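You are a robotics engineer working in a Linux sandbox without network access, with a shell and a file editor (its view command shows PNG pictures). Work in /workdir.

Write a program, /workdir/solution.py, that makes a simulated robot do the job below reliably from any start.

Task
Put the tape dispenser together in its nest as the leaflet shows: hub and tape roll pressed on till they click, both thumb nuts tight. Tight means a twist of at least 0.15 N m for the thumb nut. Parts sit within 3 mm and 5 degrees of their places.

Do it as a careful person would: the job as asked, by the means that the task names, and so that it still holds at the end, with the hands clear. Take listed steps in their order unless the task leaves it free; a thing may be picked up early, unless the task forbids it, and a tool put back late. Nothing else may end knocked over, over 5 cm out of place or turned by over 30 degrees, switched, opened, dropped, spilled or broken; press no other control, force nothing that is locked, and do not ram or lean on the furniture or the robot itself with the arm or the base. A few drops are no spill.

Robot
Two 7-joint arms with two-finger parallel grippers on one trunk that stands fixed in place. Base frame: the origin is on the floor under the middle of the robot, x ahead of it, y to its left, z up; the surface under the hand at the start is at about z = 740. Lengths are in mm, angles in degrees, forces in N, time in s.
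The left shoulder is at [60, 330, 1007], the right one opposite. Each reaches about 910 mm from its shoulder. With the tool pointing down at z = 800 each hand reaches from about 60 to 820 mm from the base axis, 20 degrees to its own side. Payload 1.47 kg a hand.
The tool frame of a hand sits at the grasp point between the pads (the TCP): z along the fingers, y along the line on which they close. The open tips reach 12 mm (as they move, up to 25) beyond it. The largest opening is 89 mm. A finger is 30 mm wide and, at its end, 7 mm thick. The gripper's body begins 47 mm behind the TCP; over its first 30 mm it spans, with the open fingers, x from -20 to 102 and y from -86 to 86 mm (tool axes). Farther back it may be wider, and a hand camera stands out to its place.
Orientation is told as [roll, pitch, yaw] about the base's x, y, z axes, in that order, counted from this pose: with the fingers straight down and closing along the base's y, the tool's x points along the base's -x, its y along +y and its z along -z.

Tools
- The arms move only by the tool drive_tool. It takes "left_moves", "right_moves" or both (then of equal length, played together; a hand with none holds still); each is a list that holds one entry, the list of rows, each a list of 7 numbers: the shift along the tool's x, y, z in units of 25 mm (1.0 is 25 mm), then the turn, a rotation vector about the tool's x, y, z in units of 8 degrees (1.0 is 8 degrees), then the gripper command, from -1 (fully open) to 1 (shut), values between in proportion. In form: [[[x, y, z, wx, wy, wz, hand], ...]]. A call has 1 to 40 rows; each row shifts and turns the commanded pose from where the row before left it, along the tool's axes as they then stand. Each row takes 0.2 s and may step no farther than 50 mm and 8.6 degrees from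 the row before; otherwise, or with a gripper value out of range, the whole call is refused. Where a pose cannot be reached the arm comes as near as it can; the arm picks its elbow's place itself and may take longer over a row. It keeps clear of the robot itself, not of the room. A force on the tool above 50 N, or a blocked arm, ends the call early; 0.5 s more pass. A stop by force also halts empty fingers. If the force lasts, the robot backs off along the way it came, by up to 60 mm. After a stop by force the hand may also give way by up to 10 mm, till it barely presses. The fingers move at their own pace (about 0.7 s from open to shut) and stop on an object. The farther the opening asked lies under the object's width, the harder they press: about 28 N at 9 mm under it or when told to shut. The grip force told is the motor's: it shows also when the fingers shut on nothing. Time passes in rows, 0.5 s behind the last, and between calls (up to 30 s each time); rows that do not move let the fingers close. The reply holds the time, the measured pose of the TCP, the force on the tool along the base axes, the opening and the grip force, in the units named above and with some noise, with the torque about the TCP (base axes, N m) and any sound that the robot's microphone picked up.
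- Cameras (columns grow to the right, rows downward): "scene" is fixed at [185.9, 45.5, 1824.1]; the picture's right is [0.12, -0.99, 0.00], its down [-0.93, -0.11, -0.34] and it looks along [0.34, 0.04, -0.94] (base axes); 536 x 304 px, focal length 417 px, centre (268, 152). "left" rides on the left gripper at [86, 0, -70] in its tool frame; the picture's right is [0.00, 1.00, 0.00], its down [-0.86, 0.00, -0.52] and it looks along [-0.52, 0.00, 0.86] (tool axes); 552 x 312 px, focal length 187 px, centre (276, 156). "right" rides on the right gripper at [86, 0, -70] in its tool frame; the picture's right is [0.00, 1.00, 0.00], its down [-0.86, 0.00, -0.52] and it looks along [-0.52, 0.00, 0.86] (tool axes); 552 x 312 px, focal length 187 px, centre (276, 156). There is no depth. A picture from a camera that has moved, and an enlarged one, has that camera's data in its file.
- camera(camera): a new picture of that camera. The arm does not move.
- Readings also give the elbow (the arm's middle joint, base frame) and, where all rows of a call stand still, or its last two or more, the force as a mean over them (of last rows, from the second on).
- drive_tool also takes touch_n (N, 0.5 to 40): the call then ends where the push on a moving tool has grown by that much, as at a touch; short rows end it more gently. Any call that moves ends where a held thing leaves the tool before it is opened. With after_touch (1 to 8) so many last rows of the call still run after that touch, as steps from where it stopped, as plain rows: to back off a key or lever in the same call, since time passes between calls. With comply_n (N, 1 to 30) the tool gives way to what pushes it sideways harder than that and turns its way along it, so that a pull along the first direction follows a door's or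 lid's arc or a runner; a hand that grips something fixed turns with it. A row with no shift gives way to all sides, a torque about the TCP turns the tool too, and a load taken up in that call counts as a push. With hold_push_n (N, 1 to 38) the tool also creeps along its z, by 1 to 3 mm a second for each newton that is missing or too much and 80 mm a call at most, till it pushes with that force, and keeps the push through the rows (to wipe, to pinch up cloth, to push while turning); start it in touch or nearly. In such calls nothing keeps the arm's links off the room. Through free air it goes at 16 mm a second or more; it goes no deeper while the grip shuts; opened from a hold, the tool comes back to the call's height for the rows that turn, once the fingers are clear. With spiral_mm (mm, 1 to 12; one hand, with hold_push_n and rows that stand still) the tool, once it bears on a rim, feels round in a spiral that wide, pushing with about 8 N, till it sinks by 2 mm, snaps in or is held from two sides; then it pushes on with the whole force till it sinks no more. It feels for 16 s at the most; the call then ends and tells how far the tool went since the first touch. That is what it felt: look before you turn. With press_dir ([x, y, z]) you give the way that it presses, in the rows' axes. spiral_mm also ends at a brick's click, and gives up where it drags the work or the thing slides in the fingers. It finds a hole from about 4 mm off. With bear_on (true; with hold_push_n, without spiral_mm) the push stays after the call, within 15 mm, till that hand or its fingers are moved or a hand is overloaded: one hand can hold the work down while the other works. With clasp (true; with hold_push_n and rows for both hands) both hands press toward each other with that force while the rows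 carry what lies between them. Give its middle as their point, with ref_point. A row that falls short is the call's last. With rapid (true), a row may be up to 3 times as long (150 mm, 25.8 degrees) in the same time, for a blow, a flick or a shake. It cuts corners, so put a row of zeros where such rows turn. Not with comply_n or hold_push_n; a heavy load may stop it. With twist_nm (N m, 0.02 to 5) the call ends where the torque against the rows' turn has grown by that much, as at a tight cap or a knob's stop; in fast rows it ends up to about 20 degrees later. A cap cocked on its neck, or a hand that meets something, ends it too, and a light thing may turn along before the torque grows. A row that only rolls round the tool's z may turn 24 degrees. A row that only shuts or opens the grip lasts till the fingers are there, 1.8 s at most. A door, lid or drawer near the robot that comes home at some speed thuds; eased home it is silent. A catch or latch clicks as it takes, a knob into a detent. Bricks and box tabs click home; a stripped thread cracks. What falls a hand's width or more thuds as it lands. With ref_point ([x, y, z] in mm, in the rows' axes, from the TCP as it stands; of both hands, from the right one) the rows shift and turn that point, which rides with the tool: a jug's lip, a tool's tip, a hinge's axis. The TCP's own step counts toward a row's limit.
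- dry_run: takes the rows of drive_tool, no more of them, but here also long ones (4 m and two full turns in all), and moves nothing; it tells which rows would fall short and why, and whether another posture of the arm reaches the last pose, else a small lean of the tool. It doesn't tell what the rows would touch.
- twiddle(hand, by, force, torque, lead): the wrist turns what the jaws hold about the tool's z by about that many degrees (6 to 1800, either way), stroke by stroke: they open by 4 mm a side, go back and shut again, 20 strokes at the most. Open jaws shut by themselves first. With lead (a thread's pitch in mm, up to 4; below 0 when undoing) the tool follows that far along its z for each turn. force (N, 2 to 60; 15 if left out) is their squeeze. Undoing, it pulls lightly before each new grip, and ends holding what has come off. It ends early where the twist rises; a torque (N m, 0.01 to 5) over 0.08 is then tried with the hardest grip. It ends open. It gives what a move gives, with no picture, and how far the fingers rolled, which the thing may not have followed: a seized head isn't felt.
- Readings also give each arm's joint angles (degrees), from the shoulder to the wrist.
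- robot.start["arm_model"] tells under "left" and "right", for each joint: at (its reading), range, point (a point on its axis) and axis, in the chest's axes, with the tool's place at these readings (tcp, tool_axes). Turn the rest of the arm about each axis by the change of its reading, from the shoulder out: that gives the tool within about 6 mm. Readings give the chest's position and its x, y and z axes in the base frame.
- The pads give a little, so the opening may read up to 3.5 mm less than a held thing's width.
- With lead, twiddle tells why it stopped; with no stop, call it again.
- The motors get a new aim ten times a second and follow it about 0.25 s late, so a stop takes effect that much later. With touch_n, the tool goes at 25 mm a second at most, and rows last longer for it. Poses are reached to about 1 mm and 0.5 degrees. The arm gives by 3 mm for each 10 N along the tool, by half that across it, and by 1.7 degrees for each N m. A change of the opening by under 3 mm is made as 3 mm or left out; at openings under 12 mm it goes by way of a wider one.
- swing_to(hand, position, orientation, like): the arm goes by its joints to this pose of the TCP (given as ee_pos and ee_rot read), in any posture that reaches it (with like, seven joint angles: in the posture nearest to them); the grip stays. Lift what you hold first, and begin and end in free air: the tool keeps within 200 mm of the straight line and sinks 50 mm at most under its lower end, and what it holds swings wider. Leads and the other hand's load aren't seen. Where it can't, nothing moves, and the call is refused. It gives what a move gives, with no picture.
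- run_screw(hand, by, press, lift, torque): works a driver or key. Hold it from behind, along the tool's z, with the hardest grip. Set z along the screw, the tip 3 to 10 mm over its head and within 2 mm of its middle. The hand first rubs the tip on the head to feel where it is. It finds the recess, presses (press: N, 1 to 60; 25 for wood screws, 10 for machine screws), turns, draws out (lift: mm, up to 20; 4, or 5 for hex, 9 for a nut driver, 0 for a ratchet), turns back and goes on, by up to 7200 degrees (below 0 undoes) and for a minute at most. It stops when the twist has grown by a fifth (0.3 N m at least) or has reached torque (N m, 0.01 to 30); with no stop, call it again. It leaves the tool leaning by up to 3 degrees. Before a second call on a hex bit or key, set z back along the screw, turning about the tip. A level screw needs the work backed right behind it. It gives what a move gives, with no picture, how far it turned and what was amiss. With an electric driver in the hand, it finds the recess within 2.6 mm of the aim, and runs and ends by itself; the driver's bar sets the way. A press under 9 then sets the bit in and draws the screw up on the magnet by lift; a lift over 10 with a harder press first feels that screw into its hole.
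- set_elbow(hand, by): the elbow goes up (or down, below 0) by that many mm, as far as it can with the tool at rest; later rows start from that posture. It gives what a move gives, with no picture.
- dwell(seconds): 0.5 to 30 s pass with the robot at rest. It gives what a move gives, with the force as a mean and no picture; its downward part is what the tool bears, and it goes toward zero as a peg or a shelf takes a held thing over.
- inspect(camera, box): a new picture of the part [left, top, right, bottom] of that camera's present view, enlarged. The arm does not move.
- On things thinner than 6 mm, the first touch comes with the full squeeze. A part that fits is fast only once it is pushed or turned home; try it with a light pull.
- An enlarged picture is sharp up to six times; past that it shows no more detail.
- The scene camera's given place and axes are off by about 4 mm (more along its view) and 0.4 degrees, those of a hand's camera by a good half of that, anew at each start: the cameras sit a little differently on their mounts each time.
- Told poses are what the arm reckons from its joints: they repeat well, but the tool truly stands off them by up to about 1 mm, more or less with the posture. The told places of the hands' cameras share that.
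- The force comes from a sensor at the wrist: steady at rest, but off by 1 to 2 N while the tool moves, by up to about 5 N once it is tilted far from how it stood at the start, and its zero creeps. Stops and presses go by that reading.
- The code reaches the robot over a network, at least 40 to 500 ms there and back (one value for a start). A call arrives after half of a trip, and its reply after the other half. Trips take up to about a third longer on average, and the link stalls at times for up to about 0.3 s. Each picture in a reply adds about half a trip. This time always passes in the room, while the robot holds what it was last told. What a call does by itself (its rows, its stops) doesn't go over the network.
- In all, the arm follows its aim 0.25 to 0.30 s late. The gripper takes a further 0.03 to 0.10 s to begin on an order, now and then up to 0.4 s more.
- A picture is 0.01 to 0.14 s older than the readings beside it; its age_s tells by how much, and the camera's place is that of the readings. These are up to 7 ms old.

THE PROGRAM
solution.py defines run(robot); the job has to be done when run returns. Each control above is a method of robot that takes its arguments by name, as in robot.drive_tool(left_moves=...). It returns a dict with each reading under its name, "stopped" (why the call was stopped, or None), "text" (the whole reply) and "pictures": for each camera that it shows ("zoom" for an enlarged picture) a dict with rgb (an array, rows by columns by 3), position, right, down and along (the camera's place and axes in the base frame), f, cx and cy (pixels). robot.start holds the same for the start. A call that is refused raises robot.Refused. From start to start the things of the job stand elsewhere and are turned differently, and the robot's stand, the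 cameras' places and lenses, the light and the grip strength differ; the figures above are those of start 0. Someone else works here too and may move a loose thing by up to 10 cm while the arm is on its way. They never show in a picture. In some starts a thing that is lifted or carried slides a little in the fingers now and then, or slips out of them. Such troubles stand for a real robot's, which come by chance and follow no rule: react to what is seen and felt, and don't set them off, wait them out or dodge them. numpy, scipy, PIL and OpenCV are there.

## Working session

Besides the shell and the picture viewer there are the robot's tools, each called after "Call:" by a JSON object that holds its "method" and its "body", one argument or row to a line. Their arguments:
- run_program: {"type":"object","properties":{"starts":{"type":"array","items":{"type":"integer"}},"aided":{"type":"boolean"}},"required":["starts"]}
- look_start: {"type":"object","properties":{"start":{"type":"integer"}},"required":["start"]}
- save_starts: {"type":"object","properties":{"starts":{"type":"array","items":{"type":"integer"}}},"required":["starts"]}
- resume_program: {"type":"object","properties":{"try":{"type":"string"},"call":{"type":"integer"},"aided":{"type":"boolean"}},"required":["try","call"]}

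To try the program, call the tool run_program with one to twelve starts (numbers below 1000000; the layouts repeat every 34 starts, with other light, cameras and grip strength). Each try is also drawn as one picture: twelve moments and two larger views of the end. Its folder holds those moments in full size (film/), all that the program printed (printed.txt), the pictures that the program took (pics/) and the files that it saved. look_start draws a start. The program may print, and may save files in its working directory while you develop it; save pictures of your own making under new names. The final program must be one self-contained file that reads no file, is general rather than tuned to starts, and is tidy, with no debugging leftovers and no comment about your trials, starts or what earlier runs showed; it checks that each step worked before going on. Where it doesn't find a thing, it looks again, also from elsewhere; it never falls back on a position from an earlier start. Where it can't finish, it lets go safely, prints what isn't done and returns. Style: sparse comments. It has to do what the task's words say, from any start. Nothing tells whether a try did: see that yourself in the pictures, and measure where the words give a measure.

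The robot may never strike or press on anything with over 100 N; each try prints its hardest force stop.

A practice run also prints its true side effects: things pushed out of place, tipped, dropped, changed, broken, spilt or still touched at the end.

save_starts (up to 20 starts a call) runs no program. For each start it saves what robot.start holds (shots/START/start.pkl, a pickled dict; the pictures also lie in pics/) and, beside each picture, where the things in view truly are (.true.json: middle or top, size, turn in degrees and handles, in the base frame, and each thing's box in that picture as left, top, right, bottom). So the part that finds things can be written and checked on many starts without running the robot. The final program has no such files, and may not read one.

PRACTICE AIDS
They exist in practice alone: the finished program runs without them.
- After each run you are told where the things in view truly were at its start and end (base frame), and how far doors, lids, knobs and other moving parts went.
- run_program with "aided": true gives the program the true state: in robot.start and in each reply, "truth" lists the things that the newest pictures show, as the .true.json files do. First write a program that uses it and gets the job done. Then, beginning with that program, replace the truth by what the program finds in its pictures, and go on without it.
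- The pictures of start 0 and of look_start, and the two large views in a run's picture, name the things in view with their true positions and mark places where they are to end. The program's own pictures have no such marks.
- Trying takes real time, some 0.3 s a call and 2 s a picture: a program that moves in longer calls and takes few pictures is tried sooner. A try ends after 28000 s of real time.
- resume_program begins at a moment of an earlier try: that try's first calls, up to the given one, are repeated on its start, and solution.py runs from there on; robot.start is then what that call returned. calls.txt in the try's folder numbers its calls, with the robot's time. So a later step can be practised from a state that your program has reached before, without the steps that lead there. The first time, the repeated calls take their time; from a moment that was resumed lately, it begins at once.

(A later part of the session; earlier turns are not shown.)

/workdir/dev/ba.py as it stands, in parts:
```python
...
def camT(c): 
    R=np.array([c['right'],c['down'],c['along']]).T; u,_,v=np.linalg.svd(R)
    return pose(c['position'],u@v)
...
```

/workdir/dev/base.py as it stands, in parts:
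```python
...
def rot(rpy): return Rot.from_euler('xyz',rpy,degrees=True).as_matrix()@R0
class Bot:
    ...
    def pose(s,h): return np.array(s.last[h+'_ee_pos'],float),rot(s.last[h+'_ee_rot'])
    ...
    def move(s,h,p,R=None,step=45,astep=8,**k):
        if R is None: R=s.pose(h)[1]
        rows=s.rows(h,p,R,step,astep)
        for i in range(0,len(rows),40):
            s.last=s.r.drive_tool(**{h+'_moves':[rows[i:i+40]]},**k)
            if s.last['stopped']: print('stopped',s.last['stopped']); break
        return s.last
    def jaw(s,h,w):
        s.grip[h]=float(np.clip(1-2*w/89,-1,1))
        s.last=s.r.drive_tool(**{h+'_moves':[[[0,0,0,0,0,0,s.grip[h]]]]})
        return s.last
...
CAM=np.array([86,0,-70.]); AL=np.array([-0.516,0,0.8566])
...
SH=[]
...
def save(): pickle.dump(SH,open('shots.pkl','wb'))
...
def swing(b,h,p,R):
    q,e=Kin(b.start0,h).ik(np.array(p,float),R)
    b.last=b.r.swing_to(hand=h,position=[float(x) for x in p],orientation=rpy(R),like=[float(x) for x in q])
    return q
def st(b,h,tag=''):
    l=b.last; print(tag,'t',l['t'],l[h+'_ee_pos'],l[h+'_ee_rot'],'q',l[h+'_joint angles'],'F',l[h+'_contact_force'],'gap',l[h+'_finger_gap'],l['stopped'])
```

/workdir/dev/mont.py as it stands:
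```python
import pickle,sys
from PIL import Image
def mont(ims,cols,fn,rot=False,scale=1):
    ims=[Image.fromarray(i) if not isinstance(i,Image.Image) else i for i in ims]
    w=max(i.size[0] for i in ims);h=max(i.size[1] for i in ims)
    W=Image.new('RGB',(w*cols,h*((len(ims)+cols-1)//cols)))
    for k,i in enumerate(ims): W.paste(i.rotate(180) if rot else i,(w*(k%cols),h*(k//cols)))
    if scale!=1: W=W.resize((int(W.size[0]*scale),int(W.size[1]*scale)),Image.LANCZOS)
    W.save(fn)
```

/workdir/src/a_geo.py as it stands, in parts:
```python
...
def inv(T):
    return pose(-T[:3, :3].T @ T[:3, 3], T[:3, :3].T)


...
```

View /workdir/dev/a.png

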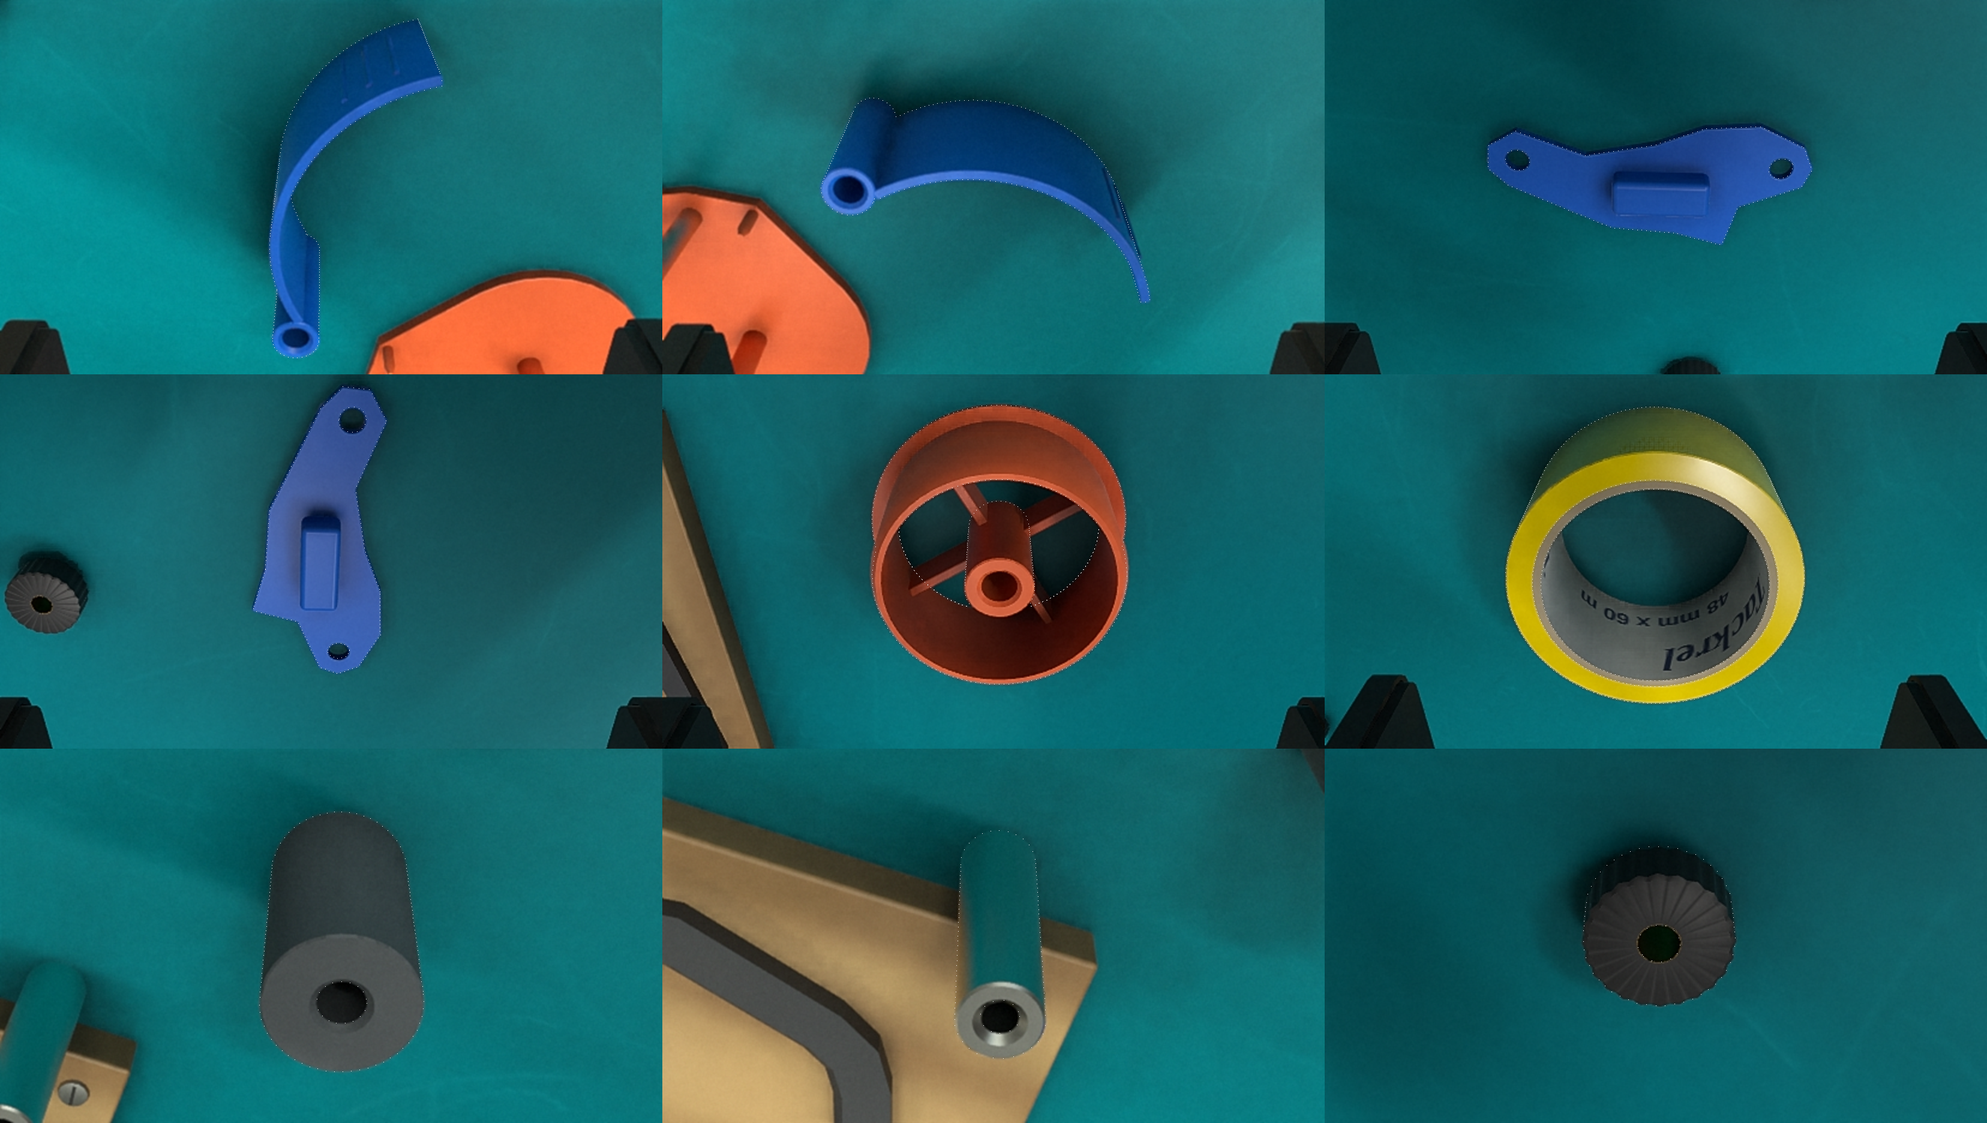

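```bash
cd /workdir; cat dev/base.py > solution.py; cat >> solution.py <<'E'
def run(robot):
    b=Bot(robot); h='right'
    swing(b,h,[520,-330,850],rot([0,0,180])); st(b,h,'sw')
    def d(rows,tag,**k):
        b.last=robot.drive_tool(right_moves=[[[r[0]/25,r[1]/25,r[2]/25,*[x/8 for x in (list(r[3:])+[0,0,0])[:3]],b.grip[h]] for r in rows]],**k); st(b,h,tag)
    d([(0,0,0)],'0')
    for i in range(3):
        d([(40,0,0)]*2,'+80'); d([(0,0,0)],'0'); d([(-40,0,0)]*2,'-80'); d([(0,0,0)],'0')
    for i in range(4): d([(0.3,0,0)],'+.3')
    for i in range(4): d([(0,0.3,0)],'y+.3')
    for i in range(3): d([(-.4,-0.4,0)],'-.4')
    for i in range(3): d([(0,0,5)]*4,'dn20')
    b.jaw(h,30)
    d([(0,0,2)]*20,'touch',touch_n=4); print(b.last['text']); print({k:v for k,v in b.last.items() if k not in('text','truth')})
    d([(0,0,0)],'0'); d([(0,0,-5)],'-5')
    d([(0,0,1)]*10,'touch',touch_n=4); d([(0,0,-10)],'-10')
    d([(0,0,5)]*10,'touch fast',touch_n=4); d([(0,0,-2)],'-2')
    d([(0,0,0)]*10,'hold',hold_push_n=10);print(b.last['text']); d([(0,0,0)],'0'); d([(0,0,-10)],'-10')
    for w in (89,75,50,10,0):
        d([(0,0,-15)],'up'); b.jaw(h,w); d([(0,0,1.5)]*40,'touch %d'%w,touch_n=3)
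    d([(0,0,-40)]*2,'up')
    d([(0,0,0,0,0,24)]*6,'roll'); d([(0,0,0,0,0,-24)]*12,'roll'); d([(0,0,0,0,0,24)]*6,'roll')
    r=robot.dry_run(right_moves=[[[20,0,0,0,0,0,1]]]); print(r)
    r=robot.dry_run(right_moves=[[[2,0,0,0,0,0,1]]]); print(r['text'])
E
```

```text
(no output)
```

Call:
{"method": "run_program", "body": {
  "starts": [4]
}}

```text
start 4: the program ran to its end; ended at 90 s after 60 calls; force stops 0; side effects: none; picture: runs/007_start4/film.png
truly, at the start (base frame, mm): dispenser frame middle [642.0, 376.0, 776.0], turned -178.0 degrees; guide sleeve middle [508.0, 119.0, 765.0], turned -9.0 degrees; rubber roller middle [459.0, 166.0, 765.0], turned 176.0 degrees; palm cover middle [587.0, 254.0, 765.0], turned -156.0 degrees; side plate middle [681.0, -420.0, 746.0], turned -120.0 degrees; roll hub middle [417.0, -13.0, 759.0], turned 27.0 degrees; spare tape roll middle [410.0, -265.0, 764.0], turned 159.0 degrees; thumb nut middle [616.0, -275.0, 746.0], turned -68.0 degrees; thumb nut middle [745.0, -355.0, 746.0], turned -29.0 degrees
truly, at the end (base frame, mm): dispenser frame middle [642.0, 376.0, 776.0], turned -178.0 degrees; guide sleeve middle [508.0, 119.0, 765.0], turned -9.0 degrees; rubber roller middle [459.0, 166.0, 765.0], turned 176.0 degrees; palm cover middle [587.0, 254.0, 765.0], turned -156.0 degrees; side plate middle [681.0, -420.0, 746.0], turned -120.0 degrees; roll hub middle [417.0, -13.0, 759.0], turned 27.0 degrees; spare tape roll middle [410.0, -265.0, 764.0], turned 159.0 degrees; thumb nut middle [616.0, -275.0, 746.0], turned -68.0 degrees; thumb nut middle [745.0, -355.0, 746.0], turned -29.0 degrees; plate rest middle [710.0, -130.0, 747.0], turned -90.0 degrees
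, 0.8, 30.5, -0.5] F [-0.1, -0.1, 0.0] gap 88.9 None
touch 75 t 66.0 [519.8, -329.9, 757.2] [0.1, 0.1, -179.9] q [1.7, 19.8, -1.6, 131.0, 1.0, 29.1, -0.7] F [0.0, -0.1, 1.0] gap 74.9 stopped in row 9 (right hand): the force on the tool changed by as much as was asked; the commanded pose now lies on the row's line, as far along as the tool got
up t 67.1 [519.5, -329.6, 772.2] [0.1, 0.1, -180.0] q [1.9, 17.5, -1.7, 131.1, 0.7, 31.3, -0.5] F [0.2, 0.1, -0.2] gap 74.9 None
touch 50 t 70.8 [519.9, -329.8, 762.8] [0.1, 0.1, -180.0] q [1.8, 19.0, -1.7, 131.0, 0.8, 29.9, -0.6] F [0.3, 0.0, 0.2] gap 50.0 stopped in row 9 (right hand): the force on the tool changed by as much as was asked; the commanded pose now lies on the row's line, as far along as the tool got
up t 71.7 [519.4, -329.5, 777.4] [0.2, 0.1, -180.0] q [1.9, 16.7, -1.8, 131.0, 0.7, 32.1, -0.4] F [0.1, -0.1, 0.0] gap 50.0 None
touch 10 t 76.1 [519.9, -329.9, 765.1] [0.1, 0.1, -180.0] q [1.8, 18.6, -1.7, 131.0, 0.8, 30.3, -0.5] F [0.3, -0.2, -0.1] gap 10.1 stopped in row 11 (right hand): the force on the tool changed by as much as was asked; the commanded pose now lies on the row's line, as far along as the tool got
up t 77.1 [519.3, -330.0, 779.9] [0.2, 0.2, -179.9] q [1.9, 16.4, -1.8, 131.1, 0.6, 32.4, -0.4] F [0.2, 0.3, -0.3] gap 10.1 None
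touch 0 t 81.4 [519.8, -329.9, 764.2] [0.1, 0.1, -179.9] q [1.8, 18.7, -1.7, 131.1, 0.8, 30.1, -0.5] F [0.0, -0.1, 0.1] gap 0.0 stopped in row 13 (right hand): the force on the tool changed by as much as was asked; the commanded pose now lies on the row's line, as far along as the tool got
up t 82.5 [520.1, -329.8, 844.3] [0.0, 0.2, -179.9] q [1.9, 8.2, -1.9, 129.1, 0.3, 42.6, -0.3] F [-0.2, 0.1, 0.1] gap 0.0 None
roll t 84.5 [520.4, -329.8, 844.2] [-0.1, 0.1, 35.9] q [12.9, 8.6, -12.9, 128.8, 2.6, 42.9, 142.3] F [0.2, 0.0, -0.1] gap 0.0 None
roll t 87.6 [520.2, -330.2, 844.4] [0.1, 0.1, -35.8] q [-9.7, 8.4, 9.7, 128.8, -1.9, 43.0, -142.9] F [0.4, -0.2, -0.1] gap 0.0 None
roll t 89.6 [520.4, -330.6, 844.4] [0.0, 0.0, 179.8] q [1.2, 8.3, -1.3, 128.8, 0.3, 42.8, -0.2] F [-0.2, -0.1, -0.2] gap 0.0 None
{'stopped': None, 'text': 'right hand would fall short: row 1 (row 1: the arm is stretched; short by 241.0 mm and 0.0 degrees; no clear posture reaches the last pose from here)', 'right hand would fall short': 'row 1 (row 1: the arm is stretched; short by 241.0 mm and 0.0 degrees; no clear posture reaches the last pose from here)', 'pictures': {}}
every row is in reach
```

```bash
cd /workdir; cat $(ls -d runs/* | tail -1)/printed.txt | cut -c1-1200
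```

```text
sw t 3.5 [520.2, -329.7, 849.8] [0.1, 0.1, 179.9] q [2.3, 7.6, -2.2, 128.6, 0.3, 43.6, 0.0] F [-0.2, -0.1, 0.0] gap 88.9 None
0 t 4.5 [520.3, -329.6, 850.2] [0.1, 0.2, -180.0] q [2.3, 7.6, -2.3, 128.7, 0.2, 43.6, -0.1] F [0.0, -0.2, 0.0] gap 88.9 None
+80 t 5.7 [600.2, -330.1, 849.7] [0.1, 0.0, -180.0] q [1.9, 21.1, -2.1, 109.7, 0.8, 49.2, -0.6] F [0.1, -0.1, -0.2] gap 88.9 None
0 t 6.6 [600.0, -330.2, 850.0] [0.1, 0.2, -180.0] q [2.0, 20.9, -2.1, 110.0, 0.8, 49.0, -0.6] F [-0.2, 0.0, -0.1] gap 88.9 None
-80 t 8.5 [520.6, -329.4, 850.7] [0.1, 0.2, -180.0] q [2.3, 7.6, -2.2, 128.5, 0.2, 43.7, -0.1] F [-0.2, -0.1, -0.2] gap 88.9 None
0 t 10.3 [519.7, -330.0, 849.5] [0.1, 0.1, -180.0] q [2.2, 7.6, -2.2, 128.8, 0.2, 43.5, -0.1] F [-0.2, 0.1, 0.1] gap 88.9 None
+80 t 11.4 [600.7, -330.1, 850.5] [0.1, 0.0, -180.0] q [1.9, 21.1, -2.0, 109.6, 0.8, 49.3, -0.6] F [0.1, 0.0, 0.0] gap 88.9 None
0 t 12.4 [599.8, -330.3, 850.3] [0.1, 0.2, -180.0] q [1.9, 20.9, -2.0, 110.0, 0.8, 49.0, -0.5] F [-0.1, -0.1, -0.1] gap 88.9 None
-80 t 13.7 [519.5, -329.6, 850.2] [0.2, 0.2, -180.0] q [2.2, 7.5, -2.1, 128.9, 0.2, 43.5, -0.1] F [-0.3, -0.2, -0.1] gap 88.9 None
0 t 14.7 [520.0, -329.6, 850.2] [0.1, 0.1, -180.0] q [2.2, 7.6, -2.1, 128.7, 0.2, 43.6, -0.1] F [0.0, -0.1, 0.0] gap 88.9 None
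+80 t 15.8 [600.2, -329.8, 850.2] [0.1, 0.0, -180.0] q [1.9, 21.0, -2.0, 109.7, 0.8, 49.3, -0.5] F [0.0, 0.2, -0.2] gap 88.9 None
0 t 16.7 [599.7, -329.8, 850.4] [0.1, 0.2, -180.0] q [1.9, 20.8, -2.0, 110.0, 0.7, 49.0, -0.5] F [0.3, 0.4, 0.0] gap 88.9 None
-80 t 18.7 [520.8, -329.6, 850.2] [0.1, 0.2, -180.0] q [2.1, 7.7, -2.1, 128.5, 0.2, 43.6, -0.1] F [0.2, -0.3, 0.0] gap 88.9 None
0 t 20.5 [519.7, -330.3, 849.8] [0.1, 0.1, -180.0] q [2.1, 7.5, -2.1, 128.8, 0.2, 43.6, -0.1] F [0.1, -0.2, -0.3] gap 88.9 None
+.3 t 21.4 [519.8, -330.3, 850.0] [0.1, 0.2, -180.0] q [2.1, 7.5, -2.1, 128.7, 0.2, 43.6, -0.1] F [-0.2, -0.1, -0.1] gap 88.9 None
+.3 t 22.4 [521.0, -329.7, 850.0] [0.1, 0.2, -180.0] q [2.1, 7.7, -2.1, 128.5, 0.2, 43.6, -0.1] F [0.2, 0.0, -0.2] gap 88.9 None
+.3 t 23.3 [520.8, -329.7, 849.9] [0.1, 0.1, -180.0] q [2.1, 7.7, -2.1, 128.5, 0.2, 43.6, -0.1] F [-0.2, -0.2, 0.1] gap 88.9 None
+.3 t 24.3 [520.9, -329.7, 849.9] [0.1, 0.1, -180.0] q [2.1, 7.7, -2.1, 128.5, 0.2, 43.6, -0.1] F [0.0, -0.2, -0.1] gap 88.9 None
y+.3 t 25.2 [521.3, -330.6, 850.1] [0.1, 0.2, -180.0] q [2.1, 7.8, -2.1, 128.4, 0.2, 43.7, -0.2] F [-0.1, 0.2, -0.1] gap 88.9 None
y+.3 t 26.2 [521.2, -330.5, 850.0] [0.1, 0.1, -180.0] q [2.1, 7.8, -2.1, 128.4, 0.2, 43.6, -0.2] F [0.1, 0.0, 0.2] gap 88.9 None
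y+.3 t 27.2 [521.2, -330.5, 850.1] [0.1, 0.2, -180.0] q [2.1, 7.8, -2.1, 128.4, 0.2, 43.6, -0.2] F [-0.2, -0.3, 0.1] gap 88.9 None
y+.3 t 28.1 [521.2, -330.5, 850.0] [0.1, 0.1, -180.0] q [2.1, 7.8, -2.1, 128.4, 0.2, 43.6, -0.2] F [0.1, -0.1, 0.2] gap 88.9 None
-.4 t 29.1 [521.2, -330.5, 850.0] [0.1, 0.2, -180.0] q [2.1, 7.8, -2.1, 128.4, 0.2, 43.6, -0.2] F [0.1, -0.1, 0.2] gap 88.9 None
-.4 t 30.0 [520.2, -331.0, 849.8] [0.1, 0.1, -180.0] q [2.0, 7.6, -2.1, 128.7, 0.2, 43.6, -0.3] F [0.1, 0.0, 0.0] gap 88.9 None
-.4 t 31.0 [519.6, -330.2, 850.0] [0.2, 0.1, -180.0] q [2.1, 7.5, -2.1, 128.8, 0.2, 43.6, -0.1] F [0.0, 0.3, 0.0] gap 88.9 None
dn20 t 32.6 [520.1, -330.1, 829.9] [0.1, 0.1, -180.0] q [2.1, 9.9, -2.0, 129.6, 0.3, 40.4, -0.2] F [0.1, -0.2, 0.1] gap 88.9 None
dn20 t 34.3 [519.7, -330.2, 810.0] [0.1, 0.1, -180.0] q [2.0, 12.4, -2.0, 130.3, 0.5, 37.2, -0.3] F [0.1, -0.2, 0.0] gap 88.9 None
dn20 t 35.9 [519.8, -330.2, 790.3] [0.1, 0.1, -180.0] q [2.0, 15.0, -1.9, 130.8, 0.6, 34.1, -0.4] F [0.0, -0.1, 0.2] gap 88.9 None
touch t 41.1 [519.9, -330.2, 764.9] [0.1, 0.1, -180.0] q [1.8, 18.7, -1.8, 131.0, 0.9, 30.3, -0.6] F [0.2, 0.0, -0.1] gap 30.1 stopped in row 15 (right hand): the force on the tool changed by as much as was asked; the commanded pose now lies on the row's line, as far along as the tool got
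t: 41.1
left_ee_pos: [382.8, 82.9, 1096.8]
left_ee_rot: [0.0, 0.0, 0.1]
left_contact_force: [0.3, 0.1, 0.5]
left_wrist_torque: [-0.02, 0.05, 0.0]
left_finger_gap: 88.9
left_grip_force: 0.1
left_joint angles: [42.2, -13.8, -4.1, 110.0, -1.0, 83.7, -141.6]
left_elbow: [48.9, 344.9, 1304.1]
right_ee_pos: [519.9, -330.2, 764.9]
right_ee_rot: [0.1, 0.1, -180.0]
right_contact_force: [0.2, 0.0, -0.1]
right_wrist_torque: [0.0, 0.03, -0.01]
right_finger_gap: 30.1
right_grip_force: 0.1
right_joint angles: [1.8, 18.7, -1.8, 131.0, 0.9, 30.3, -0.6]
right_elbow: [204.0, -327.1, 1268.0]
right joints allow a turn about the tool's z of: [220.0, -220.0]
chest position: [0.0, -0.0, 1006.9]
chest axes: [[1.0, 0.0, 0.0], [0.0, 1.0, 0.0], [0.0, 0.0, 1.0]]
stopped in row 15 (right hand): the force on the tool changed by as much as was asked; the commanded pose now lies on the row's line, as far along as the tool got
{'stopped': "stopped in row 15 (right hand): the force on the tool changed by as much as was asked; the commanded pose now lies on the row's line, as far along as the tool got", 't': 41.1, 'left_ee_pos': [382.8, 82.9, 1096.8], 'left_ee_rot': [0.0, 0.0, 0.1], 'left_contact_force': [0.3, 0.1, 0.5], 'left_wrist_torque': [-0.02, 0.05, 0.0], 'left_finger_gap': 88.9, 'left_grip_force': 0.1, 'left_joint angles': [42.2, -13.8, -4.1, 110.0, -1.0, 83.7, -141.6], 'left_elbow': [48.9, 344.9, 1304.1], 'right_ee_pos': [519.9, -330.2, 764.9], 'right_ee_rot': [0.1, 0.1, -180.0], 'right_contact_force': [0.2, 0.0, -0.1], 'right_wrist_torque': [0.0, 0.03, -0.01], 'right_finger_gap': 30.1, 'right_grip_force': 0.1, 'right_joint angles': [1.8, 18.7, -1.8, 131.0, 0.9, 30.3, -0.6], 'right_elbow': [204.0, -327.1, 1268.0], "right joints allow a turn about the tool's z of": [220.0, -220.0], 'chest position':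 [0.0, -0.0, 1006.9], 'chest axes': [[1.0, 0.0, 0.0], [0.0, 1.0, 0.0], [0.0, 0.0, 1.0]], 'stopped in row 15 (right hand)': "the force on the tool changed by as much as was asked; the commanded pose now lies on the row's line, as far along as the tool got", 'pictures': {}}
0 t 42.1 [519.9, -330.2, 764.9] [0.1, 0.2, -180.0] q [1.9, 18.7, -1.8, 131.0, 0.9, 30.2, -0.6] F [0.1, 0.0, 0.4] gap 30.1 None
-5 t 43.0 [519.7, -330.2, 769.9] [0.1, 0.1, -180.0] q [1.9, 17.8, -1.8, 131.0, 0.8, 31.0, -0.6] F [-0.1, 0.1, -0.2] gap 30.1 None
touch t 45.5 [520.1, -330.2, 764.9] [0.1, 0.1, -180.0] q [1.8, 18.7, -1.8, 131.0, 0.9, 30.3, -0.6] F [-0.1, 0.1, 0.6] gap 30.1 stopped in row 9 (right hand): the force on the tool changed by as much as was asked; the commanded pose now lies on the row's line, as far along as the tool got
-10 t 46.4 [519.4, -330.1, 774.5] [0.1, 0.2, -180.0] q [1.9, 17.2, -1.8, 131.1, 0.7, 31.6, -0.5] F [0.0, 0.0, -0.3] gap 30.1 None
touch fast t 48.0 [520.3, -330.0, 764.7] [0.1, 0.1, -180.0] q [1.8, 18.7, -1.7, 130.9, 0.9, 30.3, -0.6] F [0.0, -0.2, 0.5] gap 30.1 stopped in row 4 (right hand): the force on the tool changed by as much as was asked; the commanded pose now lies on the row's line, as far along as the tool got
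-2 t 48.9 [519.8, -329.9, 767.0] [0.1, 0.1, -180.0] q [1.9, 18.4, -1.8, 131.0, 0.8, 30.5, -0.5] F [-0.2, -0.4, -0.1] gap 30.1 None
hold t 51.7 [520.1, -329.8, 764.6] [0.1, 0.0, -180.0] q [1.8, 18.8, -1.7, 130.8, 0.9, 30.4, -0.6] F [-5.0, -0.2, 11.0] gap 30.1 None
t: 51.7
left_ee_pos: [382.5, 83.0, 1096.9]
left_ee_rot: [0.0, 0.0, 0.1]
left_contact_force: [0.3, 0.0, 0.3]
left_mean force: [0.26, 0.08, 0.3]
left_wrist_torque: [0.01, 0.05, -0.01]
left_finger_gap: 88.9
left_grip_force: 0.1
left_joint angles: [42.2, -13.8, -4.1, 110.0, -1.0, 83.7, -141.6]
left_elbow: [48.9, 344.9, 1304.1]
right_ee_pos: [520.1, -329.8, 764.6]
right_ee_rot: [0.1, 0.0, -180.0]
right_contact_force: [-5.0, -0.2, 11.0]
right_mean force: [-4.31, -0.15, 9.73]
right_wrist_torque: [0.03, 0.21, 0.01]
right_finger_gap: 30.1
right_grip_force: 0.2
right_joint angles: [1.8, 18.8, -1.7, 130.8, 0.9, 30.4, -0.6]
right_elbow: [203.8, -327.0, 1267.0]
right joints allow a turn about the tool's z of: [220.0, -220.0]
chest position: [-0.3, 0.1, 1006.9]
chest axes: [[1.0, 0.0, 0.0003], [0.0, 1.0, -0.0001], [-0.0003, 0.0001, 1.0]]
0 t 52.6 [520.1, -329.8, 764.6] [0.1, 0.0, -180.0] q [1.8, 18.8, -1.7, 130.8, 0.9, 30.4, -0.6] F [-5.0, -0.1, 10.9] gap 30.1 None
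-10 t 53.5 [519.6, -329.8, 770.1] [0.1, 0.1, -180.0] q [1.9, 17.9, -1.8, 131.0, 0.8, 31.0, -0.5] F [0.1, -0.2, -0.2] gap 30.1 None
up t 54.5 [519.4, -330.0, 785.4] [0.2, 0.2, -180.0] q [1.9, 15.6, -1.8, 131.0, 0.6, 33.2, -0.4] F [-0.1, -0.2, -0.1] gap 30.1 None
touch 89 t 61.4 [520.1, -329.8, 752.2] [0.1, 0.1, -180.0] q [1.7, 20.6, -1.6, 131.0, 1.0, 28.4, -0.7] F [0.0, -0.3, -0.2] gap 88.9 stopped in row 24 (right hand): the force on the tool changed by as much as was asked; the commanded pose now lies on the row's line, as far along as the tool got
up t 62.3 [519.8, -329.9, 766.8] [0.2, 0.2, -180.0] q [1.9, 18.3, -1.7, 131.1, 0.8, 30.5, -0.5] F [-0.1, -0.1, 0.0] gap 88.9 None
touch 75 t 66.0 [519.8, -329.9, 757.2] [0.1, 0.1, -179.9] q [1.7, 19.8, -1.6, 131.0, 1.0, 29.1, -0.7] F [0.0, -0.1, 1.0] gap 74.9 stopped in row 9 (right hand): the force on the tool changed by as much as was asked; the commanded pose now lies on the row's line, as far along as the tool got
up t 67.1 [519.5, -329.6, 772.2] [0.1, 0.1, -180.0] q [1.9, 17.5, -1.7, 131.1, 0.7, 31.3, -0.5] F [0.2, 0.1, -0.2] gap 74.9 None
touch 50 t 70.8 [519.9, -329.8, 762.8] [0.1, 0.1, -180.0] q [1.8, 19.0, -1.7, 131.0, 0.8, 29.9, -0.6] F [0.3, 0.0, 0.2] gap 50.0 stopped in row 9 (right hand): the force on the tool changed by as much as was asked; the commanded pose now lies on the row's line, as far along as the tool got
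up t 71.7 [519.4, -329.5, 777.4] [0.2, 0.1, -180.0] q [1.9, 16.7, -1.8, 131.0, 0.7, 32.1, -0.4] F [0.1, -0.1, 0.0] gap 50.0 None
touch 10 t 76.1 [519.9, -329.9, 765.1] [0.1, 0.1, -180.0] q [1.8, 18.6, -1.7, 131.0, 0.8, 30.3, -0.5] F [0.3, -0.2, -0.1] gap 10.1 stopped in row 11 (right hand): the force on the tool changed by as much as was asked; the commanded pose now lies on the row's line, as far along as the tool got
up t 77.1 [519.3, -330.0, 779.9] [0.2, 0.2, -179.9] q [1.9, 16.4, -1.8, 131.1, 0.6, 32.4, -0.4] F [0.2, 0.3, -0.3] gap 10.1 None
touch 0 t 81.4 [519.8, -329.9, 764.2] [0.1, 0.1, -179.9] q [1.8, 18.7, -1.7, 131.1, 0.8, 30.1, -0.5] F [0.0, -0.1, 0.1] gap 0.0 stopped in row 13 (right hand): the force on the tool changed by as much as was asked; the commanded pose now lies on the row's line, as far along as the tool got
up t 82.5 [520.1, -329.8, 844.3] [0.0, 0.2, -179.9] q [1.9, 8.2, -1.9, 129.1, 0.3, 42.6, -0.3] F [-0.2, 0.1, 0.1] gap 0.0 None
roll t 84.5 [520.4, -329.8, 844.2] [-0.1, 0.1, 35.9] q [12.9, 8.6, -12.9, 128.8, 2.6, 42.9, 142.3] F [0.2, 0.0, -0.1] gap 0.0 None
roll t 87.6 [520.2, -330.2, 844.4] [0.1, 0.1, -35.8] q [-9.7, 8.4, 9.7, 128.8, -1.9, 43.0, -142.9] F [0.4, -0.2, -0.1] gap 0.0 None
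roll t 89.6 [520.4, -330.6, 844.4] [0.0, 0.0, 179.8] q [1.2, 8.3, -1.3, 128.8, 0.3, 42.8, -0.2] F [-0.2, -0.1, -0.2] gap 0.0 None
{'stopped': None, 'text': 'right hand would fall short: row 1 (row 1: the arm is stretched; short by 241.0 mm and 0.0 degrees; no clear posture reaches the last pose from here)', 'right hand would fall short': 'row 1 (row 1: the arm is stretched; short by 241.0 mm and 0.0 degrees; no clear posture reaches the last pose from here)', 'pictures': {}}
every row is in reach
```

```bash
cd /workdir; python - <<'E'
import pickle,sys,numpy as np
sys.path.insert(0,'dev'); sys.path.insert(0,'src')
from ba import *
from base import rot
S=pickle.load(open('runs/006_start4/shots.pkl','rb'))
for V in (S[:36],S[36:]):
    M=np.array([inv(pose(*c['pose']))@camT(c) for c in V]); print(np.round(M.mean(0),4).tolist(),M.std(0)[:3,3])
for h in ('left','right'):
    M=[]
    for s in range(34):
        d=pickle.load(open(f'shots/{s}/start.pkl','rb')); M.append(inv(pose(d[h+'_ee_pos'],rot(d[h+'_ee_rot'])))@camT(d['pictures'][h]))
    M=np.array(M); print(np.round(M.mean(0),4).tolist(),M.std(0)[:3,3])
E
cat dev/base.py > solution.py; cat >> solution.py <<'E'
def run(robot):
    b=Bot(robot); truth={}
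    for h,sg in (('left',1),('right',-1)):
        p,R=b.pose(h); b.move(h,[400,sg*max(300,min(450,sg*p[1])),1060])
    for h,sg in (('left',1),('right',-1)):
        swing(b,h,[380,420*sg,1040],rot([0,0,180])); st(b,h,'park')
    for h,sg in (('left',1),('right',-1)):
        for x,y in ((410,300),(590,300),(760,300),(700 if sg>0 else 470,0)):
            R=rot([0,15,180]); b.move(h,np.array([x,y*sg,1130])-R@CAM,R); st(b,h)
            r=robot.inspect(camera=h,box=[115,0,437,182]); q=r['pictures']['zoom']; q['pose']=b.pose(h); q['name']=h; SH.append(q)
            for t in r['truth']: truth[t['name'],tuple(t['centre'])]=t
        b.move(h,[380,420*sg,1040],rot([0,0,180]))
    SH.append(truth); save()
E
```

```text
[[-0.001, -0.8559, -0.5172, 86.0359], [1.0, -0.0009, -0.0004, -0.156], [-0.0001, -0.5172, 0.8559, -69.8268], [0.0, 0.0, 0.0, 1.0]] [0.18 0.2  0.33]
[[-0.0011, -0.8559, -0.5171, 86.8], [1.0, -0.001, -0.0005, 0.2921], [-0.0, -0.5171, 0.8559, -71.4052], [0.0, 0.0, 0.0, 1.0]] [0.23 0.34 0.22]
[[0.0001, -0.8559, -0.5172, 86.0877], [1.0, 0.0002, -0.0002, -0.1909], [0.0003, -0.5172, 0.8559, -69.978], [0.0, 0.0, 0.0, 1.0]] [0.19 0.17 0.15]
[[0.0, -0.8559, -0.5172, 86.7419], [1.0, 0.0001, -0.0002, 0.1634], [0.0002, -0.5172, 0.8559, -71.4899], [0.0, 0.0, 0.0, 1.0]] [0.15 0.17 0.15]
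```

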